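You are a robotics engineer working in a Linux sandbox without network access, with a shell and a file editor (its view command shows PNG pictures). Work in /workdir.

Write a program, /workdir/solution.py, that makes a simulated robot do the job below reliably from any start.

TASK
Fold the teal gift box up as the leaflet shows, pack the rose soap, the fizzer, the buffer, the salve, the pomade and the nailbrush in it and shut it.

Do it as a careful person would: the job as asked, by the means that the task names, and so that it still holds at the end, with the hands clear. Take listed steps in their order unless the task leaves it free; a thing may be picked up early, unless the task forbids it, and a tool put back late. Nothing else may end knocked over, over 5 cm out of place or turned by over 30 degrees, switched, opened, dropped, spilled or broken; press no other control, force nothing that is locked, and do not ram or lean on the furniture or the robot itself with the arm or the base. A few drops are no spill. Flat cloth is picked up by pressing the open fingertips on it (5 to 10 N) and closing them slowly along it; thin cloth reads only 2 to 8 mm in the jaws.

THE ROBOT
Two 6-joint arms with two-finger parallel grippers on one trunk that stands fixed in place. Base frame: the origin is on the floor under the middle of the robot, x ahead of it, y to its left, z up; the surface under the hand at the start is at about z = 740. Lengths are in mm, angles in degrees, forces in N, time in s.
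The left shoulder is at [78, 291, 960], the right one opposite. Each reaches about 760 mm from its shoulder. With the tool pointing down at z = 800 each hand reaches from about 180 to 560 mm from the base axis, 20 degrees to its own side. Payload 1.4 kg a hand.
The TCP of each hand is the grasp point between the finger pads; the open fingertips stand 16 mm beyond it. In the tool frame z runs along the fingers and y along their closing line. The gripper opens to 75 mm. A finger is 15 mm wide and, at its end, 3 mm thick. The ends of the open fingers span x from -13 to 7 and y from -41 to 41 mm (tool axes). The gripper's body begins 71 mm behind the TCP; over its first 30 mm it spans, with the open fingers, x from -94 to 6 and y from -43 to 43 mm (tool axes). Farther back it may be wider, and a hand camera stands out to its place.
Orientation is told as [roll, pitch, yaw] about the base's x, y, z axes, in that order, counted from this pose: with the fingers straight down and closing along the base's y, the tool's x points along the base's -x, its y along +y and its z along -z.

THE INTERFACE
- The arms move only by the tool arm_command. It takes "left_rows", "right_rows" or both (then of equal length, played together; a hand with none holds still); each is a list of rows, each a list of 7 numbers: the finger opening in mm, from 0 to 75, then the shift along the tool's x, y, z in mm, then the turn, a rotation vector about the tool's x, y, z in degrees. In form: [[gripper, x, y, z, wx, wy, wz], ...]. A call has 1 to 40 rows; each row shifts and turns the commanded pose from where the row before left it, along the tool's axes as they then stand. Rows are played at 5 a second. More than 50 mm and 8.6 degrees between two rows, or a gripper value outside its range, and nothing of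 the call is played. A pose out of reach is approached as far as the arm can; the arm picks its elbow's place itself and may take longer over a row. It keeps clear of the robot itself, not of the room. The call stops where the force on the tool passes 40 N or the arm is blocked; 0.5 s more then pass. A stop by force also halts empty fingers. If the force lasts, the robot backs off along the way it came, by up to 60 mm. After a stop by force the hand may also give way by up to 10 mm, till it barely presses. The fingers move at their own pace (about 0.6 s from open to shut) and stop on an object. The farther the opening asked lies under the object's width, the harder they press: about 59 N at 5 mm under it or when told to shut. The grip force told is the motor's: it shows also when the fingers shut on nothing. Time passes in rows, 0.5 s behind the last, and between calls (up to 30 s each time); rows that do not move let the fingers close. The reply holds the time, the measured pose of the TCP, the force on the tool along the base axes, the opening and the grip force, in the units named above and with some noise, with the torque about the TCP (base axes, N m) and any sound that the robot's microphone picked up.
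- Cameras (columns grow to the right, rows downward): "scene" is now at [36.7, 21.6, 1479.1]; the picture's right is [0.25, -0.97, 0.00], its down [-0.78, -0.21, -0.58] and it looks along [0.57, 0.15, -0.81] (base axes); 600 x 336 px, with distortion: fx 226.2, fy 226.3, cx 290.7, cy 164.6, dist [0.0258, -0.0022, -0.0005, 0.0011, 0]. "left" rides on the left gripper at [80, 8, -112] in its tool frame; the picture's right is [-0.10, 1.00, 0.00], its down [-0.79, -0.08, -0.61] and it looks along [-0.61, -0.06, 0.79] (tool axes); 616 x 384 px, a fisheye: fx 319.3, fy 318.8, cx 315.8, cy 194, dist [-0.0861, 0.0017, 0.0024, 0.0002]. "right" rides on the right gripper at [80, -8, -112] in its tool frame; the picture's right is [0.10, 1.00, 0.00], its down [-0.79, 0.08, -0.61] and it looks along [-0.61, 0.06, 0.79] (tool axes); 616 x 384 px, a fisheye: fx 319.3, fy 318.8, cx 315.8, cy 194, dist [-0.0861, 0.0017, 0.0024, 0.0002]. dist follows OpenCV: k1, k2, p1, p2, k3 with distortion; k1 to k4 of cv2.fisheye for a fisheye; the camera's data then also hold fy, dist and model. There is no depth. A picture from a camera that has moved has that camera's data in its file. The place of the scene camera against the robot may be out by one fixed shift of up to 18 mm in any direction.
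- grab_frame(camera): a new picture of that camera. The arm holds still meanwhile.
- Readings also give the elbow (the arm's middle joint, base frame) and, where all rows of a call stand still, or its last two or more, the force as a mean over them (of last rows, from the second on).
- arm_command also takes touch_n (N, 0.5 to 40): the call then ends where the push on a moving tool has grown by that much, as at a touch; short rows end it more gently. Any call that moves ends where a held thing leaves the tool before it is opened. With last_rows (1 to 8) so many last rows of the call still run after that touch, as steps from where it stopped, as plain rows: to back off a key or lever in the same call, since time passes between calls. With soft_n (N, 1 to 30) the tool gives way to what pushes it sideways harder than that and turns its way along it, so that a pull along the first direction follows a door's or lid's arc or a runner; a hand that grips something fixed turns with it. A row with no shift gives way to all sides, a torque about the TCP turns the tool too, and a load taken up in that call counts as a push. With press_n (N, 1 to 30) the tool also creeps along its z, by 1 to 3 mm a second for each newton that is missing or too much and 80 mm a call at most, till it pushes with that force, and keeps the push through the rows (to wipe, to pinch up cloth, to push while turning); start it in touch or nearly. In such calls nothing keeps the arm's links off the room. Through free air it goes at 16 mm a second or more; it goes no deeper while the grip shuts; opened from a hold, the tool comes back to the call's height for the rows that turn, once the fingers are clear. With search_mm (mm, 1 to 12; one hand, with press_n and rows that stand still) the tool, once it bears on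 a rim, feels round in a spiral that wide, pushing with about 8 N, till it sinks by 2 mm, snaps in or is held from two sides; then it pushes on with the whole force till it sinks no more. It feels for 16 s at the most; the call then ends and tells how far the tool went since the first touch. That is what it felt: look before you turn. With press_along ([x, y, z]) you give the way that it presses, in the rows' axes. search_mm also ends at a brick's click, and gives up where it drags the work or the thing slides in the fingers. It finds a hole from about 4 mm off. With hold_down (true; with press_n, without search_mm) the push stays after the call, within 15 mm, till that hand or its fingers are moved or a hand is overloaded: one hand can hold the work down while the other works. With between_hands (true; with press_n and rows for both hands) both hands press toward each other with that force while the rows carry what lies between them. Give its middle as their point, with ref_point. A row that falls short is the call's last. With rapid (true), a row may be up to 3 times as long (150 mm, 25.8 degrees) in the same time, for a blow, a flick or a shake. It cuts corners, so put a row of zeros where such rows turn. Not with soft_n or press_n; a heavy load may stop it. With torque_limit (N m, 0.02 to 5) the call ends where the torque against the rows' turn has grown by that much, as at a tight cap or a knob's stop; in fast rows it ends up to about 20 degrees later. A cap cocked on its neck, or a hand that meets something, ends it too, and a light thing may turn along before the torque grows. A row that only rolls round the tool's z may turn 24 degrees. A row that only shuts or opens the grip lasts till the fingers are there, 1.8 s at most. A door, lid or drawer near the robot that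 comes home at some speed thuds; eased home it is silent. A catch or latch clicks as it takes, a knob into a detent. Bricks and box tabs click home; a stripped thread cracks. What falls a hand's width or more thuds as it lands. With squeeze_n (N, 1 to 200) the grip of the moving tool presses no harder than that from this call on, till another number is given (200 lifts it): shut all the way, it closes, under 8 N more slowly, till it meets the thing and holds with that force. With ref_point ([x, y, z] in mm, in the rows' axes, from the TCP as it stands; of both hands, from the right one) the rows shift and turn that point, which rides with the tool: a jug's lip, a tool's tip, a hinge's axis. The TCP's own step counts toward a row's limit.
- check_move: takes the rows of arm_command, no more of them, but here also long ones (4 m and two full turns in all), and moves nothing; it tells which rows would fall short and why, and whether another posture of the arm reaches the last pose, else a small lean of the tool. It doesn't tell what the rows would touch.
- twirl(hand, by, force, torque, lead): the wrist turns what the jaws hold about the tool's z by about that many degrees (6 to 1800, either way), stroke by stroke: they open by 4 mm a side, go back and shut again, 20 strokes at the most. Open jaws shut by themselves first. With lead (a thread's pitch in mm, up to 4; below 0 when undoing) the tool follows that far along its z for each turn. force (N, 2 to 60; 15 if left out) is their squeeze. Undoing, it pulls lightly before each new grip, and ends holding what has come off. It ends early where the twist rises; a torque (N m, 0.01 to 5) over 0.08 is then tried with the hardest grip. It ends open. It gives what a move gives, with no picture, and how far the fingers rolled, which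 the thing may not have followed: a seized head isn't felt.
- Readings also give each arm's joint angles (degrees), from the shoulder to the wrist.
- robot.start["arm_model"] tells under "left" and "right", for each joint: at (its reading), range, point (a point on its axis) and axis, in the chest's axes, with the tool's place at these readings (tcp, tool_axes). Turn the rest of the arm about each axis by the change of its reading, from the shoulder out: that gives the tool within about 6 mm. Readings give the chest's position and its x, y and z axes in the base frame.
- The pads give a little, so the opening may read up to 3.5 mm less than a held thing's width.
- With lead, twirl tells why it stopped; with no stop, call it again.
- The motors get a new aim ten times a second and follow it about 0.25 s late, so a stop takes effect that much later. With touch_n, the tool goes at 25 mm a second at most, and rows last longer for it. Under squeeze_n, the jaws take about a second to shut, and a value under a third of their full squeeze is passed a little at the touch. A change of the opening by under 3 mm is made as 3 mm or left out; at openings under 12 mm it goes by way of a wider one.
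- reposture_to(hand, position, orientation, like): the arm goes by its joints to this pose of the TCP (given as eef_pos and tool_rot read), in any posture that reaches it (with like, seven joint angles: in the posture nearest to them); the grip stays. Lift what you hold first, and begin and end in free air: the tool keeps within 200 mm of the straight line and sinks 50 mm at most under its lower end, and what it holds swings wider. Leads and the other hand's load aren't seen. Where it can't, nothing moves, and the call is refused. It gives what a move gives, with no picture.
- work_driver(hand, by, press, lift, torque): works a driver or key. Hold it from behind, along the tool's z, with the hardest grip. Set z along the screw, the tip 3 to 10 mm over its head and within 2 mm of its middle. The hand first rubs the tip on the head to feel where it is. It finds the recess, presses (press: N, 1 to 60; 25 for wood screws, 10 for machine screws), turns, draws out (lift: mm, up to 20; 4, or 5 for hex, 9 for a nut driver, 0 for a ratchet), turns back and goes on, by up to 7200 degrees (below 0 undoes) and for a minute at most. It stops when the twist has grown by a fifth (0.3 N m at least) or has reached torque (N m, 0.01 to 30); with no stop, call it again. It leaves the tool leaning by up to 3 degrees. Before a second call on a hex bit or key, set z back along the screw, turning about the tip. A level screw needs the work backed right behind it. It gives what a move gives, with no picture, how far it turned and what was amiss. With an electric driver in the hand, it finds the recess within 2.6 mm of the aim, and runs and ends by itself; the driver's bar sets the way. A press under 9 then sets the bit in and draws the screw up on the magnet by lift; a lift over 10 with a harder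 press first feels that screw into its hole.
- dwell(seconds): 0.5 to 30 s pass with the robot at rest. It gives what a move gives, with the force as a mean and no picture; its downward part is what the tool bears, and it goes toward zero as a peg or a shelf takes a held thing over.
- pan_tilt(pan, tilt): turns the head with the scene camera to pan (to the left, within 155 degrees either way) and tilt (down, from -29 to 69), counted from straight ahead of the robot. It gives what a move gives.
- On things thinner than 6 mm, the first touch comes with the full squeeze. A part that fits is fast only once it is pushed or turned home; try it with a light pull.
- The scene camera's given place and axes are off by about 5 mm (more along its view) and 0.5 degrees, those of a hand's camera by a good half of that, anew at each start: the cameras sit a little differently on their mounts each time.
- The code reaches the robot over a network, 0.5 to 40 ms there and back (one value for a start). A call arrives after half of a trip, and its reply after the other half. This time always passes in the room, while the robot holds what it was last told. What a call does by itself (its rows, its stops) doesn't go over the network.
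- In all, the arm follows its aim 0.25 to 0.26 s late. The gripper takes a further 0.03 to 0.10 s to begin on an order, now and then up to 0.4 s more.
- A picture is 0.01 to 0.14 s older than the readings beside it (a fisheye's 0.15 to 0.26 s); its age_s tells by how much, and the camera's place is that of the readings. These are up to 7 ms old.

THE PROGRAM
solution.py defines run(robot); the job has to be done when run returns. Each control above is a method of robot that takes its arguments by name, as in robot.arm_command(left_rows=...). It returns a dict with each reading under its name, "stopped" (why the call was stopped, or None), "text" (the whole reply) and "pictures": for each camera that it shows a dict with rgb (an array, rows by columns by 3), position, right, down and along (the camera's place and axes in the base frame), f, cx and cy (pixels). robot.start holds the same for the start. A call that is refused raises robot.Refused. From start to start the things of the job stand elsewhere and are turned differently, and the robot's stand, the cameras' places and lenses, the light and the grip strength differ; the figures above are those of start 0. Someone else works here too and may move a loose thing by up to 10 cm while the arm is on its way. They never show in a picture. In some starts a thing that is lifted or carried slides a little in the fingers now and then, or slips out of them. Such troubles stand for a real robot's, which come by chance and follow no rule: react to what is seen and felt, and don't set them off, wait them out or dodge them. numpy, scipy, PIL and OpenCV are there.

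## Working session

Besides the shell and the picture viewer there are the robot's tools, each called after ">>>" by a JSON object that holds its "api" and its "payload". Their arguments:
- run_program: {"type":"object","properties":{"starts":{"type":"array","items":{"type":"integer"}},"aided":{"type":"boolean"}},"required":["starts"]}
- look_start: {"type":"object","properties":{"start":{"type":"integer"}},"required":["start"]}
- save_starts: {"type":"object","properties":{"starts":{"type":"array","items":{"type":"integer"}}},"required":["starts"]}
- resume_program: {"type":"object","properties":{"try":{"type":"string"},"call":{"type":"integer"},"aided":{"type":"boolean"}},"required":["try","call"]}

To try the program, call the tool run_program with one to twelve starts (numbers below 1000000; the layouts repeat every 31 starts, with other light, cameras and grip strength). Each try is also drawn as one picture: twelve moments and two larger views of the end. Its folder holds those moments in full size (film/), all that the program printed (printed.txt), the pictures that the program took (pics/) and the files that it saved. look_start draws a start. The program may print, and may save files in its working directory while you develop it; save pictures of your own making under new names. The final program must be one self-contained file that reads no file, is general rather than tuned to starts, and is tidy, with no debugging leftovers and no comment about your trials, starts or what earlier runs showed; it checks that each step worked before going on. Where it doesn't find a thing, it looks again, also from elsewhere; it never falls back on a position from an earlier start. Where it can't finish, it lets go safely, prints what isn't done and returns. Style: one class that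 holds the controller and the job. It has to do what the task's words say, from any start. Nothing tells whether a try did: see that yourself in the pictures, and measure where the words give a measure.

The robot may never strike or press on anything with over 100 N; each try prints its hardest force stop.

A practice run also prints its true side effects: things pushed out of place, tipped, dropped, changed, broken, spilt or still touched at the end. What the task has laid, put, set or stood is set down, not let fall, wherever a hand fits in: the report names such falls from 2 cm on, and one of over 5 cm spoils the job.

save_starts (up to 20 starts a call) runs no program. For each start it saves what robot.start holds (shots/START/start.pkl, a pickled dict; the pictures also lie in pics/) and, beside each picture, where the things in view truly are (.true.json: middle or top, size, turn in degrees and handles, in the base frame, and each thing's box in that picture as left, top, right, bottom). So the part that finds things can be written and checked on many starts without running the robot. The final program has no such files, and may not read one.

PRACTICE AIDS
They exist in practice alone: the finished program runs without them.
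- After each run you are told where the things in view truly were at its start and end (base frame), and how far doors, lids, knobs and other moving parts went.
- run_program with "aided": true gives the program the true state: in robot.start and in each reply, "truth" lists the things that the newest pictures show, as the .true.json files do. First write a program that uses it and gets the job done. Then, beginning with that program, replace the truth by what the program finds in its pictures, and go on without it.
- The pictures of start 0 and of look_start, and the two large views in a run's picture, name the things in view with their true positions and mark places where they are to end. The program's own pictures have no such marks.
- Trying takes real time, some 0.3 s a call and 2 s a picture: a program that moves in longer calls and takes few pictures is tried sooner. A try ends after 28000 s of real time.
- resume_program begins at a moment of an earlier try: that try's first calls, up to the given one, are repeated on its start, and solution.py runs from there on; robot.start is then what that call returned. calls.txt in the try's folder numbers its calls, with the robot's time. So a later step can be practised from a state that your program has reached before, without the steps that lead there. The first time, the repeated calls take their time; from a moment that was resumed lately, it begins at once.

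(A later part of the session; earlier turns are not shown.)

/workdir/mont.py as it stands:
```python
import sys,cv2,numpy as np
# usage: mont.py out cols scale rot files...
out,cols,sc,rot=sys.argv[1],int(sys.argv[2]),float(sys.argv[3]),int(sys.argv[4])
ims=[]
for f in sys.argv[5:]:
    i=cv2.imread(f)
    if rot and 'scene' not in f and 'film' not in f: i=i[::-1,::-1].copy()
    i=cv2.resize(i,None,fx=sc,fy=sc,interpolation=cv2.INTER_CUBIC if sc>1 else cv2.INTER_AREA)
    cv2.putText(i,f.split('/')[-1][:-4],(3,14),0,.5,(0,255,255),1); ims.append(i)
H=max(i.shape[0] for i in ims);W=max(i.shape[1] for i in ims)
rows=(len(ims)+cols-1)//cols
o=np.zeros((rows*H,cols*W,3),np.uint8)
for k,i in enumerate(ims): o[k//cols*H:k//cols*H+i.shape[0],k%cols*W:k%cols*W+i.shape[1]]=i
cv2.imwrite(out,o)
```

```bash
cd /workdir && cat src/a_head.py
```

```text
"""Fold the teal mailer box, pack the six toiletries in it and shut it.

Lengths are in mm, angles in degrees, forces in N.  The box frame has its origin under
the middle of the box's floor, x away from the robot, y toward the lid and z up.
"""
from functools import partial
from itertools import product
from types import SimpleNamespace

import cv2
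import numpy as np
from scipy.optimize import least_squares
from scipy.spatial.transform import Rotation

EX, EY, EZ = np.eye(3)
TABLE = 740.0
SIDE = {"left": 1.0, "right": -1.0}
OTHER = {"left": "right", "right": "left"}

TIP = np.array([0.0, 0.0, 16.0])  # between the fingertips, in tool axes
JOINT_LOW = np.array([-148.0, -88.0, 18.0, -88.0, 2.0, -118.0])
JOINT_HIGH = np.array([148.0, 118.0, 150.0, 88.0, 178.0, 118.0])
JOINT_FRICTION = np.array([0.28, 0.72, 0.55, 0.42, 0.40, 0.45])  # lag it causes
JOINT_STIFFNESS = np.array([80.0, 80.0, 80.0, 10.0, 10.0, 10.0])  # N m / rad
JOINT_GIVE = np.array([0.02, 0.02, 0.03, 0.55, 0.6, 0.6])  # degrees / N m, unseen by the motors
# Arm calibration: joint offsets, base shift, base tilt, sag, camera turn, camera shift.
CAL_MEAN = np.r_[np.zeros(9), 0.0, -1.3, 0.06, 0.05, 0.4, 0.7, np.zeros(6)]
CAL_SPREAD = np.r_[[3.0] * 6, [15.0] * 3, 0.7, 0.7, 0.05, 0.1, 0.3, 0.5, [0.4] * 3, [4.0] * 3]

CARD = 3.0


def unit(v):
    v = np.asarray(v, float)
    return v / np.linalg.norm(v, axis=-1, keepdims=True)


def cos(a):
    return np.cos(np.radians(a))


def sin(a):
    return np.sin(np.radians(a))


def turn(vector):
    """Matrix of a rotation vector."""
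    return cv2.Rodrigues(np.radians(np.asarray(vector, float)))[0]


def turn_vector(matrix):
    return Rotation.from_matrix(matrix).as_rotvec(degrees=True)


def tool_axes(along, camera_side):
    """Tool orientation from the way the fingers point and the side its camera is on."""
    z = unit(along)
    x = unit(camera_side - np.dot(camera_side, z) * z)
    return np.column_stack([x, np.cross(z, x), z])


def frame(axes, origin):
    T = np.eye(4)
    T[:3, :3], T[:3, 3] = axes, origin
    return T


def place(T, points):
    return np.asarray(points, float) @ T[:3, :3].T + T[:3, 3]


def inverse_kinematics(hand, p, R):
    """Joint angles of the nominal arm for a TCP pose, None if it is too far."""
    s, x, z = SIDE[hand], R[:, 0], R[:, 2]
    wrist = p - 166.2 * z - 44.0 * x - [60.0, 300.0 * s, 960.0]
    azimuth = np.arctan2(wrist[1], wrist[0])
    out = np.array([np.cos(azimuth), np.sin(azimuth), 0.0])
    across = np.array([-out[1], out[0], 0.0])
    pitch = np.arctan2(z @ out, z[2]) % (2 * np.pi)
    r = wrist @ out - 73.9 * np.sin(pitch) - 20.0
    h = wrist[2] - 73.9 * np.cos(pitch)
    bend = (r * r + h * h - 264.0**2 - 252.2**2) / (2 * 264.0 * 252.2)
    if abs(bend) > 1:
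        return None
    elbow = np.arccos(bend)
    q2 = np.arctan2(r, h) - np.arctan2(252.2 * np.sin(elbow), 264.0 + 252.2 * bend)
    q3 = elbow + np.radians(13.76)
    lean = np.arcsin(np.clip(z @ across, -1, 1))
    link = out * np.sin(pitch) + EZ * np.cos(pitch)
    x0 = out * np.cos(pitch) - EZ * np.sin(pitch)
    y0 = across * np.cos(lean) - link * np.sin(lean)
    roll = np.arctan2(x @ y0, x @ x0)
    return np.degrees([-s * azimuth, q2, q3, pitch - q2 - q3, np.pi / 2 + s * lean, -s * roll])


def forward_kinematics(hand, q):
    """TCP, tool axes, joint places and joint axes of the nominal arm."""
    s = SIDE[hand]
    out = np.array([cos(q[0]), -s * sin(q[0]), 0.0])
    across = np.array([-out[1], out[0], 0.0])
    pitch = q[1] + q[2] + q[3]
    upper, fore, link, x0 = (
        out * sin(a) + EZ * cos(a) for a in (q[1], q[1] + q[2] - 13.76, pitch, pitch + 90)
    )
    foot = np.array([60.0, 300.0 * s, 960.0])
    places = np.cumsum([foot, 20.0 * out, 264.0 * upper, 252.2 * fore, 73.9 * link, 0 * out], 0)
    lean = s * (q[4] - 90)
    z = link * cos(lean) + across * sin(lean)
    y0 = across * cos(lean) - link * sin(lean)
    x, y = x0 * cos(q[5]) - s * y0 * sin(q[5]), y0 * cos(q[5]) + s * x0 * sin(q[5])
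    axes = np.array([-s * EZ, across, across, across, -s * x0, -s * z])
    return places[4] + 166.2 * z + 44.0 * x, np.column_stack([x, y, z]), places, axes


def joint_errors(hand, q, cal):
    """True minus read joint angles: fixed offsets and the sag under the arm's weight."""
    _, R, places, axes = forward_kinematics(hand, q)
    middles = np.vstack([(places[1:4] + places[2:5]) / 2, places[4] + R @ [10.0, 0.0, 62.0]])
    weights = np.array([1.3, 0.9, 0.45, 1.15]) * 9.81e-3
    errors = cal[:6].copy()
    for j in range(1, 5):
        lever = weights[j - 1 :] @ (middles[j - 1 :] - places[j])
        errors[j] += cal[10 + j] * (lever[0] * axes[j, 1] - lever[1] * axes[j, 0])
    return errors


def true_pose(hand, q, cal):
    """Calibrated TCP, tool axes and joint places for joint readings."""
    p, R, places, _ = forward_kinematics(hand, q + joint_errors(hand, q, cal))
    tilt = turn([cal[9], cal[10], 0.0])
    T = frame(tilt, places[0] + cal[6:9] - tilt @ places[0])
    return place(T, p), tilt @ R, place(T, places)


def true_joints(hand, p, R, cal):
    """Joint readings that put the real TCP at a pose, None if it is too far."""
    tilt = turn([cal[9], cal[10], 0.0])
    foot = np.array([60.0, 300.0 * SIDE[hand], 960.0])
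    q = inverse_kinematics(hand, tilt.T @ (p - foot - cal[6:9]) + foot, tilt.T @ R)
    return None if q is None else q - joint_errors(hand, q - cal[:6], cal)


def joint_margin(q):
    return -99.0 if q is None else min((q - JOINT_LOW).min(), (JOINT_HIGH - q).min())


def arm_spheres(hand, q, cal, opening):
    """Rows of x, y, z, radius that cover fingers, gripper, camera and arm."""
    s = SIDE[hand]
    spheres = []
    for back in (3, 10, 18, 27, 38, 52, 70):
        radius = 2.5 + 0.15 * back
        for x in np.linspace(9 - radius, radius - 5 - 0.69 * back, 2 if back < 15 else 4):
            y = opening / 2 + radius - 1
            spheres += [(x, y, 16 - back, radius), (x, -y, 16 - back, radius)]
    spheres += [(x, y, -86, 17) for x in (-79, -56, -32, -9) for y in (-28, 0, 28)]
    spheres += [(-44, 0, z, 32) for z in (-112, -138, -164)]
    spheres += [(x, 8 * s, -127, 9) for x in range(0, 72, 12)] + [(88, 8 * s, -122, 22)]
    spheres = np.array(spheres, float)
    p, R, places = true_pose(hand, q, cal)
    spheres[:, :3] = spheres[:, :3] @ R.T + p
    motor = s * forward_kinematics(hand, q)[3][4]
    links = [(*(places[4] + 50 * motor), 33), (*((places[3] + places[4]) / 2 + 30 * motor), 30)]
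    links += [(*c, 40) for c in np.linspace(places[3], places[2], 8)]
    links += [(*c, 50) for c in np.linspace(places[2], places[1], 6)]
    return np.vstack([spheres, links])


def make_panels():
    """The flat blank: each panel's parent, crease, outward direction, length and outline."""

    def mirrored(points):
        return [(-x, y) for x, y in points[::-1]]

    def panel(parent, crease, outward, outline):
        outline = np.array(outline, float)
        return SimpleNamespace(
            parent=parent,
            crease=np.array([*crease, CARD / 2]),
            outward=np.array([*outward, 0.0]),
            length=((outline - crease) @ outward).max(),
            outline=outline,
        )

    middle = {
        "floor": (None, 0.0, 1, [(96.5, -81.6), (96.5, 81.6)]),
        "front wall": ("floor", -81.6, -1, [(96.5, -130.7), (96.5, -81.6)]),
        "rim": ("front wall", -130.7, -1, [(94, -137.3), (94, -130.7)]),
        "inner wall": ("rim", -137.3, -1, [(91, -183.3), (94, -137.3)]),
        "back wall": ("floor", 81.6, 1, [(95.5, 81.6), (95.5, 130.6)]),
        "lid": ("back wall", 130.6, 1, [(92, 130.6), (92, 283.7)]),
        "flap": ("lid", 283.7, 1, [(87, 283.7), (75, 324.7)]),
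    }
    panels = {
        name: panel(parent, (0, y), (0, way), half + mirrored(half))
        for name, (parent, y, way, half) in middle.items()
    }
    wall = [(96.5, -78), (145.6, -78), (145.6, 78), (96.5, 78)]
    front_ear = [(99, -78), (99, -137.5), (133, -137.5), (144, -119), (144, -78)]
    back_ear = [(99, 78), (144, 78), (144, 117), (133, 134.5), (99, 134.5)]
    wing = [(92, 137.5), (100, 139.5), (108, 144), (117.5, 154.5), (133, 181), (133, 261)]
    for side, s, shape in (("near", -1, mirrored), ("far", 1, list)):
        name = side + " wall"
        panels[name] = panel("floor", (96.5 * s, 0), (s, 0), shape(wall))
        panels[side + " front ear"] = panel(name, (121 * s, -78), (0, -1), shape(front_ear))
        panels[side + " back ear"] = panel(name, (121 * s, 78), (0, 1), shape(back_ear))
        panels[side + " wing"] = panel("lid", (92 * s, 221), (s, 0), shape(wing + [(92, 276.5)]))
    return panels


PANELS = make_panels()
CREASES = list(PANELS)[1:]


def panel_frames(box, angles):
    """For each panel the transform from the flat blank to where it is folded to."""
    frames = {"floor": box}
    for name in CREASES:
        panel = PANELS[name]
        R = turn(angles[name] * np.array([panel.outward[1], -panel.outward[0], 0.0]))
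        frames[name] = frames[panel.parent] @ frame(R, panel.crease - R @ panel.crease)
    return frames


def make_edges():
    """Points and outward normals along every panel's outline, and the panels' face planes."""
    points, normals, owners, planes = [], [], [], []
    carried = np.zeros((len(PANELS), len(CREASES)))
    for index, (name, panel) in enumerate(PANELS.items()):
        faces = [(0, 0, -1, 0)]
        for a, b in zip(panel.outline, np.roll(panel.outline, -1, 0)):
            length = np.linalg.norm(b - a)
            normal = np.array([b[1] - a[1], a[0] - b[0]]) / length
            faces.append((*normal, 0, -normal @ a))
            for t in np.linspace(3, length - 3, max(1, int(length / 5))):
                points.append((*(a + (b - a) * t / length), CARD / 2))
                normals.append((*normal, 0))
                owners.append(index)
        planes.append(faces + [(0, 0, 1, -CARD)] * (9 - len(faces)))
        while name != "floor":
            carried[index, CREASES.index(name)] = 1
            name = PANELS[name].parent
    return SimpleNamespace(
        points=np.array(points),
        normals=np.array(normals),
        owners=np.array(owners),
        planes=np.array(planes, float),
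        carried=carried,
    )


EDGES = make_edges()


def cast(eye, rays, frames):
    """Distance along each ray to each of the panels in frames, infinite for a miss."""
    planes = np.array(
        [EDGES.planes[list(PANELS).index(n)] @ np.linalg.inv(T) for n, T in frames.items()]
    )
    slope = planes[..., :3] @ rays.T
    t = -(planes @ [*eye, 1.0])[..., None] / (slope + 1e-12)
    enter = np.where(slope < 0, t, 0.0).max(1)
    leave = np.where(slope >= 0, t, np.inf).min(1)
    return np.where(enter < leave, enter, np.inf)


def project(view, points):
    """Pixels of points of the room."""
    X = (np.asarray(points, float) - view.eye) @ view.axes
    k = view.distortion
    if view.fisheye:
        r = np.hypot(X[..., 0], X[..., 1]) + 1e-9
        t = np.minimum(np.arctan2(r, X[..., 2]), 1.5)
        flat = X[..., :2] * (t * np.polyval([*k[3::-1], 1], t * t) / r)[..., None]
    else:
        x, y = (X[..., i] / np.maximum(X[..., 2], 1) for i in (0, 1))
        r2 = np.minimum(x * x + y * y, 4)
        gain = np.polyval([k[4], k[1], k[0], 1], r2) + 2 * (k[2] * y + k[3] * x)
        flat = np.stack([x * gain + k[3] * r2, y * gain + k[2] * r2], -1)
    return flat * view.focal + view.centre


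def sight_lines(view, pixels):
    """Unit rays through pixels, in the room's axes."""
    pixels = np.asarray(pixels, float).reshape(-1, 1, 2)
    K = np.diag([*view.focal, 1.0])
    K[:2, 2] = view.centre
    if view.fisheye:
        flat = cv2.fisheye.undistortPoints(pixels, K, view.distortion[:4])
    else:
        flat = cv2.undistortPoints(pixels, K, view.distortion)
    return unit(np.column_stack([flat[:, 0], np.ones(len(flat))])) @ view.axes.T


def at_height(view, rays, z):
    return view.eye + rays * ((z - view.eye[2]) / np.minimum(rays[:, 2], -1e-3))[:, None]


def sample(image, pixels):
    pixels = pixels.astype(np.float32)
    return cv2.remap(image, pixels[..., 0], pixels[..., 1], cv2.INTER_LINEAR, None, 1)


def unhidden(view, rays):
    """Which rays lie in the picture and pass clear of the robot's arms."""
    pixels = project(view, view.eye + 100 * rays)
    inside = ((pixels > 5) & (pixels < np.array(view.rgb.shape[1::-1]) - 6)).all(1)
    offsets = view.arms[:, :3] - view.eye
    distances = np.linalg.norm(offsets, axis=1)
    outside = distances > view.arms[:, 3] + 15
    widths = (view.arms[outside, 3] + 2) / distances[outside] + 0.01
    hidden = (rays @ unit(offsets[outside]).T > np.sqrt(1 - widths**2)).any(1)
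    return inside & ~hidden & (rays @ view.axes[:, 2] > 0.5)


def outline(view, frames):
    """The box's edge points that should show against the background or against other panels.

    Gives the points, the directions away from the card, the panels they belong to and
    whether they stand against the background.
    """
    T = np.array(list(frames.values()))[EDGES.owners]
    middle = np.einsum("nij,nj->ni", T[:, :3, :3], EDGES.points) + T[:, :3, 3]
    side = np.einsum("nij,nj->ni", T[:, :3, :3], EDGES.normals)
    face = T[:, :3, 2]
    rays = unit(middle - view.eye)
    face = -face * np.sign((rays * face).sum(1) * (rays * side).sum(1))[:, None]
    points = middle + face * CARD / 2
    away = unit(np.cross(np.cross(side, face), rays) + 1e-9)
    away *= np.sign((away * (side + face)).sum(1))[:, None]
    rays = unit(points - view.eye)
    keep = unhidden(view, rays)
    points, away, rays, owners = points[keep], away[keep], rays[keep], EDGES.owners[keep]
    behind = np.min([cast(view.eye, rays + away * gap, frames) for gap in (0.003, 0.014)], (0, 1))
    keep = behind > np.linalg.norm(points - view.eye, axis=1) + 10
    return points[keep], away[keep], owners[keep], np.isinf(behind[keep])


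def find_edges(view, points, away, free, reach):
    """Look across each expected edge for the real one.  Gives its pixel and if it was found."""
    pixels = project(view, points)
    across = unit(project(view, points + away) - pixels)
    steps = np.arange(-reach - 3, reach + 3.1, 0.5)
    lines = pixels[:, None] + across[:, None] * steps[:, None]
    colour, teal = sample(view.rgb, lines), sample(view.teal, lines)
    change = np.linalg.norm(colour[:, 8:-4] - colour[:, 4:-8], axis=2)
    inner, outer = teal[:, :-12] > 0.5, teal[:, 12:] > 0.5
    peak = (change >= np.roll(change, 1, 1)) & (change >= np.roll(change, -1, 1))
    contrast = np.where(free[:, None], teal[:, 3:-9] - teal[:, 9:-3], change / 40)
    score = contrast * (inner & (outer != free[:, None]) & peak & (contrast > 0.2))
    best = (score / (1 + (steps[6:-6] / reach) ** 2)).argmax(1)
    rows = np.arange(len(best))
    near = colour[rows[:, None], best[:, None] + np.arange(13)]
    slope = np.einsum("nkc,nc->nk", np.diff(near, axis=1), near[:, 8] - near[:, 4])
    slope = np.maximum(slope - 0.4 * slope.max(1)[:, None], 0) + 1e-9
    offset = steps[best] + slope @ (np.arange(12) * 0.5 + 0.25) / slope.sum(1)
    return pixels + across * offset[:, None], score[rows, best] > 0


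def fit_box(view, box, angles, pivot, spread, reaches):
    """Fit the box's pose and crease angles to its edges in one picture.

    spread is how far the guess may be out: three shifts, three turns about pivot, then the
    creases.  reaches are the search distances in pixels, from coarse to fine.
    """
    change = np.zeros(len(spread))
    fit = SimpleNamespace(quality=0.0)
    for reach in (*reaches, None):
        R = turn(change[3:6])
        fit.box = frame(R, pivot + change[:3] - R @ pivot) @ box
        fit.angles = {n: angles[n] + d for n, d in zip(CREASES, change[6:])}
        if reach is None:
            return fit
        frames = panel_frames(fit.box, fit.angles)
        points, away, owners, free = outline(view, frames)
        fit.quality = 0.0
        if free.sum() < 25:
            return fit
        pixels, found = find_edges(view, points, away, free, reach)
        found &= free | (reach <= 4)
        if found.sum() < 20:
            return fit
        expected = free.sum()
        points, away, owners, free = points[found], away[found], owners[found], free[found]
        error = (sight_lines(view, pixels[found]) - unit(points - view.eye)) * away
        error = error.sum(1) * view.focal[0]
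        gain = away * (view.focal[0] / np.linalg.norm(points - view.eye, axis=1))[:, None]
        J = [*gain.T, *np.radians(np.cross(points - pivot, gain)).T]
        for name, carried in zip(CREASES, EDGES.carried[owners].T):
            T = frames[name]
            arm = points - place(T, PANELS[name].crease)
            axis = np.cross(T[:3, :3] @ PANELS[name].outward, T[:3, 2])
            J.append(np.radians(np.cross(arm, gain) @ axis) * carried)
        J = np.array(J).T
        step = np.zeros(len(spread))
        for scale in reach * np.array([1.0, 0.5, 0.25, 0.25]):
            weight = np.where(free, 1.0, 0.3) / (1 + ((error - J @ step) / scale) ** 2) ** 2
            fit.information = J.T @ (J * weight[:, None]) * (3 / reach)
            total = fit.information + np.diag(spread**-2.0)
            pull = J.T @ (weight * error) * (3 / reach) - change / spread**2
            step = np.linalg.solve(total, pull)
        change += step
        fit.spread = np.sqrt(np.diag(np.linalg.inv(total)))
        fit.quality = (free & (abs(error - J @ step) < 1.5)).sum() / expected
```

```bash
cd /workdir && cat src/b_motion.py src/c_sight.py
```

```text
class BoxPacker:
    """The two-arm controller and the job.  A step that cannot be done raises RuntimeError."""

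    def __init__(self, robot):
        self.robot = robot
        self.reading = robot.start
        self.arms = {}
        for hand in SIDE:
            self.arms[hand] = SimpleNamespace(cal=CAL_MEAN.copy(), opening=75.0, box=None)
            self.resync(hand)
        self.head = np.eye(4)  # correction of the scene camera's given place
        self.box = np.eye(4)  # mirrored when the lid lies to the robot's right
        self.angles = dict.fromkeys(CREASES, 0.0)
        self.front_hand, self.lid_hand = "right", "left"
        self.set_share = 0.68  # share of a fold beyond its elastic range that the card keeps

    # ------------------------------------------------------------------ motion

    def joints(self, hand):
        """Joint readings, made finer by the tool's pose, less what a push bends the arm by."""
        angles = Rotation.from_euler("xyz", self.reading[hand + "_tool_rot"], degrees=True)
        R = angles.as_matrix() @ np.diag([-1.0, 1.0, -1.0])
        fine = inverse_kinematics(hand, np.array(self.reading[hand + "_eef_pos"]), R)
        read = np.delete(self.reading[hand + "_joint angles"], 2)
        read = read if fine is None else np.clip(fine, read - 0.05, read + 0.05)
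        return read - self.arms[hand].bend

    def opening(self, hand):
        return self.reading[hand + "_opening"]

    def resync(self, hand):
        """Take the measured pose as the commanded one."""
        arm = self.arms[hand]
        arm.bend = np.zeros(6)
        arm.goal = self.joints(hand)
        arm.command = forward_kinematics(hand, arm.goal)[:2]
        arm.lead, arm.push, arm.point, arm.rows = np.zeros(6), np.zeros(3), TIP, []

    def pose(self, hand, point=TIP, q=None):
        """Where a point of the tool is, and the tool's axes."""
        p, R, _ = true_pose(hand, self.joints(hand) if q is None else q, self.arms[hand].cal)
        return p + R @ point, R

    def solve(self, hand, p, R, point=TIP):
        return true_joints(hand, p - R @ point, R, self.arms[hand].cal)

    def spheres(self, hand, q=None):
        q = self.joints(hand) if q is None else q
        return arm_spheres(hand, q, self.arms[hand].cal, self.opening(hand))

    def add_row(self, hand):
        """Queue the command that holds the goal against friction and gives the wanted push."""
        arm = self.arms[hand]
        p, R, places, axes = forward_kinematics(hand, arm.goal)
        torque = np.cross(axes, p + R @ arm.point - places) @ arm.push / 1000
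        arm.bend = torque * JOINT_GIVE
        q = arm.goal + arm.lead + arm.bend + np.degrees(torque / JOINT_STIFFNESS)
        p, R = forward_kinematics(hand, np.clip(q, JOINT_LOW, JOINT_HIGH))[:2]
        shift, twist = p - arm.command[0], turn_vector(arm.command[1].T @ R)
        parts = int(max(np.linalg.norm(shift) / 48, np.linalg.norm(twist) / 8.4)) + 1
        for part in range(parts):
            now = arm.command[1] @ turn(twist * part / parts)
            arm.rows.append(np.r_[arm.opening, now.T @ shift / parts, twist / parts].tolist())
        arm.command = p, R

    def add_goal(self, hand, q):
        arm = self.arms[hand]
        step = q - arm.goal
        limit = np.maximum(JOINT_FRICTION, abs(arm.lead) - 0.1 * abs(step))
        arm.lead = np.clip(arm.lead + 3 * step, -limit, limit)
        arm.goal = q
        self.add_row(hand)

    def add_line(self, hand, p=None, R=None, point=None, opening=None, push=None, step=15.0):
        """Queue a straight move of a point of the tool; what is not given stays as it is."""
        arm = self.arms[hand]
        arm.point = arm.point if point is None else point
        arm.opening = arm.opening if opening is None else float(np.clip(opening, 0, 75))
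        p0, R0 = self.pose(hand, arm.point, arm.goal)
        push0 = arm.push
        shift = np.zeros(3) if p is None else p - p0
        twist = np.zeros(3) if R is None else turn_vector(R0.T @ R)
        more = np.zeros(3) if push is None else push - push0
        count = int(np.linalg.norm([shift / step, twist / 4, more / 4], axis=1).max()) + 1
        for t in np.arange(1, count + 1) / count:
            q = self.solve(hand, p0 + shift * t, R0 @ turn(twist * t), arm.point)
            if joint_margin(q) < 0:
                self.play()
                raise RuntimeError(f"the {hand} hand cannot reach")
            arm.push = push0 + more * t
            self.add_goal(hand, q)

    def play(self, **options):
        """Send the queued rows of both arms, and check that they were carried out."""
        while any(arm.rows for arm in self.arms.values()):
            count = min(40, max(len(arm.rows) for arm in self.arms.values()))
            rows = {}
            for hand, arm in self.arms.items():
                if arm.rows:
                    rows[hand + "_rows"] = (arm.rows + [[arm.opening] + [0.0] * 6] * count)[:count]
                    arm.rows = arm.rows[count:]
            self.reading = self.robot.arm_command(**rows, **options)
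            if self.reading["stopped"] or "short by" in self.reading["text"]:
                for hand in SIDE:
                    self.resync(hand)
                if "left the tool" not in (self.reading["stopped"] or ""):
                    raise RuntimeError(self.reading["stopped"] or "an arm fell short of its way")

    def move(self, hand, *where, squeeze=None, **how):
        self.add_line(hand, *where, **how)
        self.play(**({"squeeze_n": squeeze} if squeeze else {}))

    def wait(self, seconds=0.5):
        self.reading = self.robot.dwell(seconds=seconds)

    def settle(self, hand, tolerance=1.2):
        """Take out what friction has left between the goal and the arm."""
        arm = self.arms[hand]
        for _ in range(3):
            miss = self.pose(hand)[0] - self.pose(hand, q=arm.goal)[0]
            if np.linalg.norm(miss) < tolerance:
                break
            error = arm.goal - self.joints(hand)
            way = np.sign(error)
            lead = way * np.clip(way * arm.lead + abs(error), 0.7 * JOINT_FRICTION, 3.0)
            arm.lead = np.where(abs(error) < 0.07, arm.lead, lead)
            self.add_row(hand)
            self.play()

    def headroom(self, hand, q, height):
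        """How far the hand is above a height over the table, and above the robot's deck."""
        spheres = self.spheres(hand, q)[:-12]
        floor = np.where(spheres[:, 0] - spheres[:, 3] < 180, 915.0, TABLE + height)
        return (spheres[:, 2] - spheres[:, 3] - floor).min()

    def add_swing(self, hand, goal, height=60.0, opening=None):
        """Queue a move by the joints, arched so that the hand keeps its height."""
        if joint_margin(goal) < 0:
            raise RuntimeError(f"the {hand} hand cannot reach")
        arm = self.arms[hand]
        arm.opening = arm.opening if opening is None else opening
        start = arm.goal
        count = int(abs((goal - start) / [3.0, 3.0, 4.0, 5.0, 5.0, 6.0]).max() * 1.3) + 2
        for t in np.arange(1, count) / count:
            q = start + (goal - start) * (t - 0.06 * sin(360 * t))
            for _ in range(int(2.5 * count * min(t, 1 - t))):
                if self.headroom(hand, q, height) > 0:
                    break
                q[1] -= 1.0
            self.add_goal(hand, q)
        self.add_goal(hand, goal)

    def park(self, *hands):
        for hand in hands:
            self.add_swing(hand, np.array([-45.0, 5.0, 92.0, 75.0, 90.0, 0.0]), 100.0)
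        self.play()

    def box_pose(self, box, at, along, side, offset=np.zeros(3)):
        """Room pose for a pose in the box frame; offset leads from the tip to the point meant."""
        B = box[:3, :3]
        R = tool_axes(B @ along, B @ side)
        return place(box, at), R, TIP + R.T @ B @ offset

    def add_reach(self, hand, *pose, push=None, **how):
        """Queue a straight move in the box frame, as this hand last saw the box."""
        box = self.arms[hand].box
        push = None if push is None else box[:3, :3] @ push
        self.add_line(hand, *self.box_pose(box, *pose), push=push, **how)

    def reach(self, hand, *pose, squeeze=None, **how):
        self.add_reach(hand, *pose, **how)
        self.play(**({"squeeze_n": squeeze} if squeeze else {}))

    def hover(self, hand, *pose, height=60.0, opening=None):
        self.arms[hand].box = self.box
        self.add_swing(hand, self.solve(hand, *self.box_pose(self.box, *pose)), height, opening)
        self.play()

    def margin(self, hand, *pose):
        return joint_margin(self.solve(hand, *self.box_pose(self.box, *pose)))

    def in_box(self, hand):
        """Where the tool's working point is in the box frame."""
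        arm = self.arms[hand]
        return place(np.linalg.inv(arm.box), self.pose(hand, arm.point)[0])

    def lift(self, hand, height=75.0):
        """Stop pressing and go straight up."""
        arm = self.arms[hand]
        self.add_line(hand, push=np.zeros(3))
        p = self.pose(hand, arm.point, arm.goal)[0]
        self.move(hand, np.r_[p[:2], max(p[2], TABLE + height)], step=12.0)

    # ------------------------------------------------------------------- sight

    def snap(self, camera):
        """Take a picture and give it the camera's calibrated place."""
        self.wait()
        picture = self.robot.grab_frame(camera=camera)["pictures"][camera]
        rgb = np.asarray(picture["rgb"], np.float32)
        r, g, b = cv2.split(cv2.GaussianBlur(rgb, (0, 0), 0.7))
        u, _, v = np.linalg.svd(np.column_stack([picture[k] for k in ("right", "down", "along")]))
        view = SimpleNamespace(
            camera=camera,
            rgb=rgb,
            teal=np.clip((np.minimum(g, b) - r - 0.3 * abs(g - b)) / (g + b + 10) / 0.22, 0, 1),
            focal=np.array([picture["f"], picture.get("fy", picture["f"])]),
            centre=np.array([picture["cx"], picture["cy"]]),
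            distortion=np.array(picture.get("dist", [0.0] * 5), float),
            fisheye=picture.get("model") == "fisheye",
            mount=frame(u @ v, picture["position"]),
            arms=np.vstack([self.spheres(hand) for hand in SIDE]),
        )
        if camera in SIDE:
            view.joints = self.joints(camera)
            p, R = forward_kinematics(camera, view.joints)[:2]
            view.mount = np.linalg.inv(frame(R, p)) @ view.mount
        T = self.camera_frame(view)
        view.axes, view.eye = T[:3, :3], T[:3, 3]
        return view

    def camera_frame(self, view, cal=None):
        if view.camera == "scene":
            return self.head @ view.mount
        cal = self.arms[view.camera].cal if cal is None else cal
        p, R, _ = true_pose(view.camera, view.joints, cal)
        return frame(R, p) @ view.mount @ frame(turn(cal[15:18]), cal[18:21])

    @staticmethod
    def laid_flat(box):
        """The nearest pose in which the box's floor lies on the table."""
        x = unit(box[:3, 0] * [1, 1, 0])
        y = np.cross(EZ, x) * np.sign(np.linalg.det(box))
        return frame(np.column_stack([x, y, EZ]), [*box[:2, 3], TABLE])

    def box_guesses(self, view, yaws):
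        """Poses in which the box covers the picture's largest teal patch, the best first."""
        count, labels, stats, _ = cv2.connectedComponentsWithStats(np.uint8(view.teal > 0.5))
        pixels = np.argwhere(np.ones(labels.shape)[::4, ::4]) * 4
        rays = sight_lines(view, pixels[:, ::-1])
        spots = at_height(view, rays, TABLE)
        near = (abs(spots[:, :2] - [420, 0]) < [330, 520]).all(1) & unhidden(view, rays)
        rays, spots, labels = rays[near], spots[near], labels[tuple(pixels[near].T)]
        if not labels.any():
            return []
        patch = labels == np.bincount(labels)[1:].argmax() + 1
        guesses = []
        for yaw in yaws:
            box = frame(turn(yaw * EZ) @ self.box[:3, :3], spots[patch].mean(0))
            for _ in range(2):
                covered = np.isfinite(cast(view.eye, rays, panel_frames(box, self.angles))).any(0)
                if covered.any():
                    box[:3, 3] += spots[patch].mean(0) - spots[covered].mean(0)
            guesses.append(((covered != patch).sum(), box))
        return [box for _, box in sorted(guesses, key=lambda guess: guess[0])]

    def find_box(self, yaws=range(-40, 41, 10)):
        """With both arms out of the way, find the box in the scene camera's picture."""
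        self.park(*SIDE)
        spread = np.r_[20, 20, 12, 0.5, 0.5, 8, [0.1 + 0.05 * self.angles[n] for n in CREASES]]
        for pan, tilt in ((0, 62), (15, 52), (-15, 52)):
            self.reading = self.robot.pan_tilt(pan=pan, tilt=tilt)
            view = self.snap("scene")
            fits = [
                fit_box(view, box, self.angles, box[:3, 3], spread, (10, 6, 4, 2, 2))
                for box in self.box_guesses(view, yaws)[:4]
            ]
            fit = max(fits, key=lambda fit: fit.quality, default=None)
            if fit and fit.quality > 0.7:
                self.box, self.angles = self.laid_flat(fit.box), fit.angles
                self.head = self.box @ np.linalg.inv(fit.box) @ self.head
                return
        raise RuntimeError("the box cannot be found")

    def scan_crease(self, view, name, candidates):
        """The angle of one crease that explains the teal in a picture best."""
        moving = [n for n, row in zip(PANELS, EDGES.carried) if row[CREASES.index(name)]]
        pixels = np.argwhere(np.ones(view.teal.shape)[::5, ::5]) * 5
        rays = sight_lines(view, pixels[:, ::-1])
        box = self.arms[view.camera].box
        fixed = {n: T for n, T in panel_frames(box, self.angles).items() if n not in moving}
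        useful = unhidden(view, rays) & np.isinf(cast(view.eye, rays, fixed)).all(0)
        teal, rays = view.teal[tuple(pixels[useful].T)] > 0.5, rays[useful]
        costs = []
        for angle in candidates:
            frames = panel_frames(box, {**self.angles, name: angle})
            covered = np.isfinite(cast(view.eye, rays, {n: frames[n] for n in moving})).any(0)
            costs.append((covered != teal).sum() + 0.2 * abs(angle - self.angles[name]))
        return candidates[np.argmin(costs)]

    def look(self, hand, *changed):
        """Measure the box from a hand's camera; changed are creases that were just worked."""
        view = self.snap(hand)
        tip = self.pose(hand)[0]
        loose = [15 if n in changed else 0.3 + 0.03 * abs(self.angles[n]) for n in CREASES]
        spread = np.r_[8, 8, 2.5, 0.4, 0.4, 3, loose]
        fit = fit_box(view, self.box, self.angles, tip, spread, (30, 16, 8, 4, 3))
        self.arms[hand].box = fit.box
        for name in changed:
            angle = self.scan_crease(view, name, np.arange(0.0, 125.0, 5.0))
            if abs(angle - fit.angles[name]) > 5:
                other = fit_box(view, fit.box, {**fit.angles, name: angle}, tip, spread, (8, 4, 3))
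                fit = max(fit, other, key=lambda fit: fit.quality)
        self.fit = fit
        if fit.quality < 0.6:
            raise RuntimeError("the box is not where it was")
        self.arms[hand].box, self.box, self.angles = fit.box, self.laid_flat(fit.box), fit.angles

    def viewpoints(self, hand, count):
        """Well spread postures from which a hand's camera sees much of the flat blank."""
        random = np.random.default_rng(1)
        postures = []
        for _ in range(1500):
            heading = turn(EZ * (random.uniform(-115, 115) - 30 * SIDE[hand]))
            R = turn([*random.uniform(-32, 32, 2), 0]) @ heading @ tool_axes(-EZ, -EX)
            target = place(self.box, [random.uniform(-70, 70), random.uniform(-110, 250), 0])
            eye = target - R @ [-0.4, 0.0, 0.92] * random.uniform(190, 300)
            tip = eye - R @ [80.0, 0.0, -128.0]
            q = self.solve(hand, tip, R)
            if tip[2] > TABLE + 55 and tip[1] * SIDE[hand] > -120 and joint_margin(q) > 5:
                x = self.spheres(hand, q)[:-12, 0]
                if x.max() < 530 and x.min() > 150 and self.headroom(hand, q, 50.0) > 5:
                    postures.append((eye[2], q))
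        postures = np.array([q for _, q in sorted(postures, key=lambda entry: -entry[0])])
        chosen = list(postures[:1])
        while len(chosen) < min(count, len(postures)):
            apart = np.linalg.norm((postures[:, None] - chosen) * [1, 1, 1, 1, 1.5, 0.7], axis=2)
            chosen.append(postures[apart.min(1).argmax()])
        return chosen[:1] + sorted(chosen[1:], key=lambda q: q[5] * -np.sign(chosen[0][5]))

    def calibrate_arm(self, hand):
        """Learn the arm's and its camera's errors from pictures of the flat blank."""
        arm = self.arms[hand]
        spread = np.r_[25, 25, 15, 4, 4, 4, [0.1] * len(CREASES)]
        sightings = []

        def misfit(cal):
            errors = [(cal - CAL_MEAN) / CAL_SPREAD]
            for view, tip, box, weight in sightings:
                moved = frame(view.axes, view.eye) @ np.linalg.inv(self.camera_frame(view, cal))
                D = moved @ self.box @ np.linalg.inv(box)
                errors.append(weight @ np.r_[place(D, tip) - tip, turn_vector(D[:3, :3])])
            return np.concatenate(errors)

        for q in self.viewpoints(hand, 12):
            self.add_swing(hand, q, opening=0.0)
            self.play()
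            view, tip = self.snap(hand), self.pose(hand)[0]
            fit = fit_box(view, self.box, self.angles, tip, spread, (50, 40, 25, 12, 6, 3, 3))
            if fit.quality > 0.65:
                seen = np.linalg.inv(fit.information[:6, :6] + np.diag(spread[:6] ** -2))
                doubt = seen + np.diag([0.4] * 3 + [0.08] * 3) ** 2
                sightings.append((view, tip, fit.box, np.linalg.cholesky(np.linalg.inv(doubt)).T))
                arm.cal = least_squares(misfit, arm.cal, loss="soft_l1", f_scale=2, max_nfev=8).x
        self.park(hand)
        self.misfit = misfit(arm.cal)
        return len(sightings) >= 8 and np.median(abs(misfit(arm.cal))) < 1.8

    def calibrate(self):
        """Find the flat blank and calibrate both arms on it."""
        self.find_box(range(0, 360, 10))
        self.box[:3, 0] *= np.sign(self.box[0, 0])
        self.lid_hand = "left" if self.box[1, 1] > 0 else "right"
        self.front_hand = OTHER[self.lid_hand]
        for hand in SIDE:
            for _ in range(3):
                before = self.box
                calibrated = self.calibrate_arm(hand)
                self.find_box()
                if calibrated and abs((self.box - before) * [200, 200, 0, 1]).max() < 2.5:
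                    break
            else:
                raise RuntimeError(f"the {hand} arm cannot be calibrated")
```

```bash
cd /workdir && cat src/d_fold.py src/z_dev.py build.py last.sh
```

```text
    # ----------------------------------------------------------------- folding

    def slant(self, hand, at, lean):
        """Finger and camera directions, in the box frame, of a tool that leans to its shoulder."""
        out = unit((place(self.box, at) - [60.0, 300.0 * SIDE[hand], 0.0]) * [1, 1, 0])
        out = self.box[:3, :3].T @ out
        return out * sin(lean) - EZ * cos(lean), -out

    def slide_blank(self, x, y):
        """Slide the blank square to the robot, with a fingertip of each hand pressed on it."""
        spots = {self.front_hand: np.array([0.0, -40, CARD]), self.lid_hand: np.array([0.0, 190, CARD])}
        mirror = SIDE[self.lid_hand]
        goal = frame(np.diag([1.0, mirror, 1.0]), [x, y * mirror, TABLE])
        for _ in range(6):
            start = self.box
            ways = {hand: place(goal, spot) - place(start, spot) for hand, spot in spots.items()}
            far = max(np.linalg.norm(way) for way in ways.values())
            if far < 12:
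                return
            slants = {}
            for hand, spot in spots.items():
                for lean in (10, 20, 30, 38):
                    slants[hand] = self.slant(hand, spot, lean)
                    if self.margin(hand, spot + 70 * EZ, *slants[hand]) > 20:
                        break
                self.hover(hand, spot + 70 * EZ, *slants[hand], opening=0.0)
            for hand, spot in spots.items():
                self.look(hand)
                self.reach(hand, spot + 4 * EZ, *slants[hand], step=10.0)
            for hand, spot in spots.items():
                self.add_reach(hand, spot, *slants[hand], push=-7 * EZ)
            self.play()
            twist = turn_vector(goal[:3, :3] @ start[:3, :3].T)
            for hand, spot in spots.items():
                first = self.pose(hand, q=self.arms[hand].goal)[0] - place(start, spot)
                pull = 4 * ways[hand] / max(np.linalg.norm(ways[hand]), 15)
                self.add_line(hand, push=pull * 0.99 - 7 * EZ)
                for t in np.linspace(0, 1.15 + 7 / far, int(far / 8) + 3)[1:]:
                    box = frame(turn(twist * t) @ start[:3, :3], (start + (goal - start) * t)[:3, 3])
                    self.add_line(hand, place(box, spot) + first)
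            self.play()
            for hand in spots:
                self.add_line(hand, self.pose(hand)[0] + 3 * EZ, push=np.zeros(3))
            self.play()
            for hand in spots:
                self.lift(hand)
            self.box = goal
            self.find_box()
        raise RuntimeError("the blank does not slide into place")

    @staticmethod
    def pinch_pose(crease, outward, side, back, roll, gap, height=0.0):
        """One fingertip stands back from a crease; the other is rolled up about it."""
        across = outward * cos(roll) + EZ * sin(roll)
        along = outward * sin(roll) - EZ * cos(roll)
        anchor = crease - back * outward + (CARD / 2 + 2 * sin(roll) + height) * EZ
        return anchor, along, side, -across * gap / 2

    @staticmethod
    def pinch_gap(length, back, roll, angle):
        """The opening at which such a pinch holds a panel at an angle."""
        if angle - roll < 90:
            return back * cos(roll) + length * cos(angle - roll) + CARD / 2 * sin(angle - roll)
        return (CARD / 2 + back * sin(angle) + CARD * cos(angle)) / sin(angle - roll)

    def plan_pinch(self, hand, panel, shifts, angle, goal, liked=EZ):
        """The pinch, among places along a crease, in which the hand can roll farthest."""
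        tangent = np.cross(EZ, panel.outward)
        plans = []
        for shift, side in product(shifts, (tangent, -tangent)):
            spot = panel.crease + shift * tangent, panel.outward, side
            margin = self.margin(hand, *self.pinch_pose(*spot, 45, 0, 75, 65))
            for roll in range(10, 51, 4):
                back = (panel.length - 12) * sin(goal - roll) / sin(roll)
                back = min(back, 48.0, 68.0 - panel.length * cos(angle), 8.0 + angle)
                gaps = [self.pinch_gap(panel.length, back, roll, a) for a in (roll + angle, goal)]
                poses = [(back, -3, 70, 8), (back, 10, 70, 15), (back, roll, 70, 0)] + [(back, roll, g) for g in gaps]
                worst = min(margin, *(self.margin(hand, *self.pinch_pose(*spot, *p)) for p in poses))
                if worst > 2:
                    merit = roll + 0.1 * min(worst, 20) - 0.02 * abs(shift) + 3 * side @ liked
                    plans.append(SimpleNamespace(spot=spot, back=back, roll=roll, merit=merit))
        if not plans:
            raise RuntimeError("a crease is out of reach")
        return max(plans, key=lambda plan: plan.merit)

    def pinch(self, hand, plan, length, angle, goal):
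        """Pin the card behind a crease with one finger and fold the panel over with the other.

        A flat panel is taken by its edge, by friction.  Gives the angle that it was folded to.
        """
        pose = partial(self.pinch_pose, *plan.spot, plan.back)
        gap_at = partial(self.pinch_gap, length, plan.back)
        width = gap_at(0, angle)
        gap = min(75.0, width + 10)
        level = -np.degrees((CARD + 0.7 if angle < 8 else 1.5) / width)
        press = -26.0 * EZ
        self.add_reach(hand, *pose(level, gap, 8 + length * sin(angle)), opening=gap, step=10.0)
        self.reach(hand, *pose(level, gap, 7), step=10.0)
        self.settle(hand, 2.5)
        self.add_reach(hand, *pose(level, gap), step=3.0)
        self.reach(hand, *pose(level, gap), push=press)
        closing = 8.0
        for roll in np.minimum([level, level + 1, 1, 5, 10, 16, 23, 30, 37, 44] + [50] * 6, plan.roll):
            gap = self.opening(hand)
            least = gap_at(roll, max(goal - 1.2 * (plan.roll - roll), roll + 60)) - 4
            asked = max(gap - closing - 10, least)
            push = press - (6.0 if roll > level else 0.0) * plan.spot[1]
            push *= 14 / max(14, -push @ (plan.spot[1] * cos(roll) + EZ * sin(roll)))
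            middle = max(gap - closing, asked) + 2
            self.reach(hand, *pose(roll, middle), opening=asked, push=push, step=2.0, squeeze=14.0)
            closing = gap - self.opening(hand)
            if roll == plan.roll and closing < 1 or closing > 8 and 0 < roll < 30 - 3 * angle:
                break
            closing = np.clip(closing, 0, 8) if roll > 0 or angle > 38 else 0.0
        angles = np.arange(roll, 180.0)
        reached = min(angles, key=lambda a: abs(gap_at(roll, a) - self.opening(hand) - 3))
        for gap in np.linspace(self.opening(hand), 70, 6)[1:]:
            self.add_reach(hand, *pose(roll, gap), opening=gap, push=press * 0.2 * (gap < 70))
        self.add_reach(hand, *pose(max(roll - 10, 10), 70, 15))
        self.reach(hand, *self.pinch_pose(*plan.spot, 45, 0, 75, 65), opening=75.0)
        return reached

    def fold(self, hand, name, rest, limit, shifts=(0, -35, 35)):
        """Fold a flat panel over, at most to limit, until it stays near the angle rest."""
        panel = PANELS[name]
        plan = self.plan_pinch(hand, panel, shifts, self.angles[name], 118)
        self.hover(hand, *self.pinch_pose(*plan.spot, 45, 0, 75, 65), opening=75.0)
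        self.look(hand, name)
        for _ in range(9):
            angle = self.angles[name]
            if angle > rest - 4:
                return
            goal = min(limit if angle > 50 else 118, 18 + rest / self.set_share)
            side, plan = plan.spot[2], self.plan_pinch(hand, panel, shifts, angle, goal, plan.spot[2])
            if side @ plan.spot[2] < 0:
                self.hover(hand, *self.pinch_pose(*plan.spot, 45, 0, 75, 65))
                self.look(hand)
            reached = self.pinch(hand, plan, panel.length, angle, goal)
            self.angles[name] = max(angle, (reached - 18) * self.set_share)
            self.look(hand, name)
            if reached > goal - 6 and angle > 30:
                self.set_share = float(np.clip(self.angles[name] / (goal - 18), 0.5, 0.9))
            if goal == limit and 60 < angle > self.angles[name] - 3:
                break
        if self.angles[name] < rest - 20:
            raise RuntimeError(f"the {name} does not stay up")

    def bring_blank(self):
        self.slide_blank(400, -150)
        self.slide_blank(400, -105)

    def fold_side_walls(self):
        for name in ("far wall", "near wall"):
            self.fold(self.front_hand, name, 88, 155)
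        self.park(self.front_hand)

    def fold_wings(self):
        for name in ("far wing", "near wing"):
            self.fold(self.lid_hand, name, 93, 170, (0, -20, 20))
        self.fold(self.lid_hand, "flap", 100, 172, (0, -20, 20))
        self.park(self.lid_hand)

    def steps(self):
        return [self.calibrate, self.bring_blank, self.fold_side_walls, self.fold_wings]


import pickle, os, sys, time, traceback
np.set_printoptions(precision=1, suppress=True, linewidth=200)
TRUE = {'left side':'near wall','right side':'far wall','wall top':'rim','lid flap':'flap','left lid wing':'near wing','right lid wing':'far wing'}
QUIET=False
class Spy:
    def __init__(s, r, n): s.r=r; s.start=r.start; s.Refused=r.Refused; s.n=n; s.log=[]; s.seen={}; s.new={}
    def __getattr__(s, k):
        def f(**a):
            o=getattr(s.r,k)(**a); s.n+=1; s.log.append((s.n,k,a,o))
            ex=[l for l in o['text'].split('\n') if not l.startswith(('time','left_','right_','chest','head','left joints','right joints'))]
            if k=='arm_command' and ex: print('  !!',s.n,' | '.join(ex)[:260])
            for t in o.get('truth',[]):
                n=t['name'][14:]; n=TRUE.get(n,n).replace('left','near').replace('right','far')
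                if 'now' in t and abs(s.seen.get(n,0)-t['now'])>1.4: s.seen[n]=t['now']; s.new[n]='%.0f'%t['now']
                if t['name']=='teal gift box':
                    b=np.array([*t['centre'][:2],t['yaw'],t['tilt']])
                    if abs(b-s.seen.get('box',0)).max()>1.5: s.seen['box']=b; s.new['box']='%g,%g,y%g,t%g'%tuple(b)
            return o
        return f
    def news(s):
        o=' '.join(f'{k}={v}' for k,v in s.new.items()); s.new={}; return o
class Dev(BoxPacker):
    def play(s, **o):
        hs=[h for h,a in s.arms.items() if a.rows]
        try: super().play(**o)
        finally:
            f=sys._getframe(1)
            while f.f_code.co_name in('move','reach','hover','lift','settle'): f=f.f_back
            for h in hs:
                a=s.arms[h]
                if not QUIET and a.box is not None and f.f_code.co_name not in('park','calibrate_arm','slide_blank'):
                    B=a.box[:3,:3].T; r=lambda v:' '.join('%.0f'%x for x in v)
                    if 'roll' in f.f_locals and f.f_code.co_name=='pinch':
                        e=B@(s.pose(h,a.point)[0]-s.pose(h,a.point,a.goal)[0]); (f.f_locals['roll']>9 and 'reached' not in f.f_locals) and print('[%.0f e%.0f,%.0f g%.0f f%.0f %s]'%(f.f_locals['roll'],e@f.f_locals['plan'].spot[1],e[2],s.opening(h),s.reading[h+'_finger_force'],' '.join(v for k,v in s.robot.new.items() if k!='box')),end=''); s.robot.new={k:v for k,v in s.robot.new.items() if k=='box'}; continue
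                    if f.f_code.co_name=='pinch': continue
                    print(' .',s.robot.n,f.f_code.co_name+('%.0f'%f.f_locals['now'] if 'now' in f.f_locals else ''),h[0],'at',r(s.in_box(h)),'e',r(B@(s.pose(h,a.point)[0]-s.pose(h,a.point,a.goal)[0])),'F',r(B@s.reading[h+'_force']),'g%.0f/%.0f f%.0f'%(s.opening(h),a.opening,s.reading[h+'_finger_force']),s.robot.news())
    def look(s,h,*c):
        s.fit=None; keep(s,str(s.robot.n))
        try: return super().look(h,*c)
        finally:
            f=s.fit
            if f and (not QUIET or QUIET==1.5): print(' look',s.robot.n,h[0],'q%.2f'%f.quality,f.box[:3,3],'yaw%.1f'%np.degrees(np.arctan2(f.box[1,0],f.box[0,0])),'tilt',np.degrees(f.box[:2,2]),*['%s~%.0f'%(n,f.angles[n])+'(%.0f)'%s.robot.seen.get(n,0) for n in c],s.robot.news())
    def find_box(s,*a):
        super().find_box(*a); print(' found',s.robot.n,s.box[:3,3],'yaw%.1f'%np.degrees(np.arctan2(s.box[1,0],s.box[0,0])),s.robot.news())
    def calibrate_arm(s,h):
        ok=super().calibrate_arm(h); print(' cal',h,ok,(len(s.misfit)-21)//6,'%.2f'%np.mean(s.misfit**2),s.arms[h].cal); return ok
marks={}
def keep(d,name): marks[name]=pickle.dumps({**{k:v for k,v in d.__dict__.items() if k not in('robot','fit','misfit')},'n':d.robot.n})
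def restore(d,st):
    for h,a in st.pop('arms',{}).items(): d.arms[h].__dict__.update(a.__dict__)
    d.__dict__.update(st)
def run(robot):
    st=pickle.loads(STATE) if STATE else {'n':0}
    spy=Spy(robot,st.pop('n')); d=Dev(spy); restore(d,st)
    try:
        for name in STEPS or [f.__name__ for f in d.steps()]:
            print('==',name,'from call',spy.n,'t=%.0f'%d.reading['time'])
            keep(d,name)
            (d.attempt(getattr(d,name)) if hasattr(d,'attempt') and RETRY else getattr(d,name)()) if hasattr(d,name) else globals()[name](d)
        keep(d,'end'); print('== end',spy.n)
    except Exception as e:
        print('FAILED',spy.n,repr(e),[(f.name,f.lineno) for f in traceback.extract_tb(e.__traceback__)[1:]])
    print('last',{k:(round(v) if k!='box' else v) for k,v in spy.seen.items()})
    if 'mock' not in vars(type(robot)): pickle.dump(marks,open('marks.pkl','wb')); pickle.dump((robot.start,spy.log),open('log.pkl','wb'))
"""build.py [rundir:mark|-] [steps,comma] [extra.py]  -> dev solution.py"""
import sys,glob,pickle,os
a=sys.argv[1:]+[None]*3
src=''.join(open(f).read() for f in sorted(glob.glob('src/[a-x]*.py')))+open('src/z_dev.py').read()
st=None
if a[0] and a[0]!='-':
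    d,m=a[0].split(':'); d=glob.glob(f'runs/{d}*')[0]; st=pickle.load(open(d+'/marks.pkl','rb'))[m]; print('resume',os.path.basename(d),'call',pickle.loads(st)['n'])
src+=f"\nRETRY={bool(os.environ.get('RETRY'))}\nSTEPS={a[1].split(',') if a[1] and a[1]!='-' else None}\n"+(open(a[2]).read() if a[2] else '')+f"\nSTATE={st!r}\n"
open('solution.py','w').write(src)
# last.sh cols scale sel(sed expr) [rundir]
D=${4:-$(ls -d runs/* | tail -1)}
python3 mont.py v/a.png $1 $2 1 $(ls $D/pics/*.png | grep -v '/000_' | sort -V | sed -n "$3")
```

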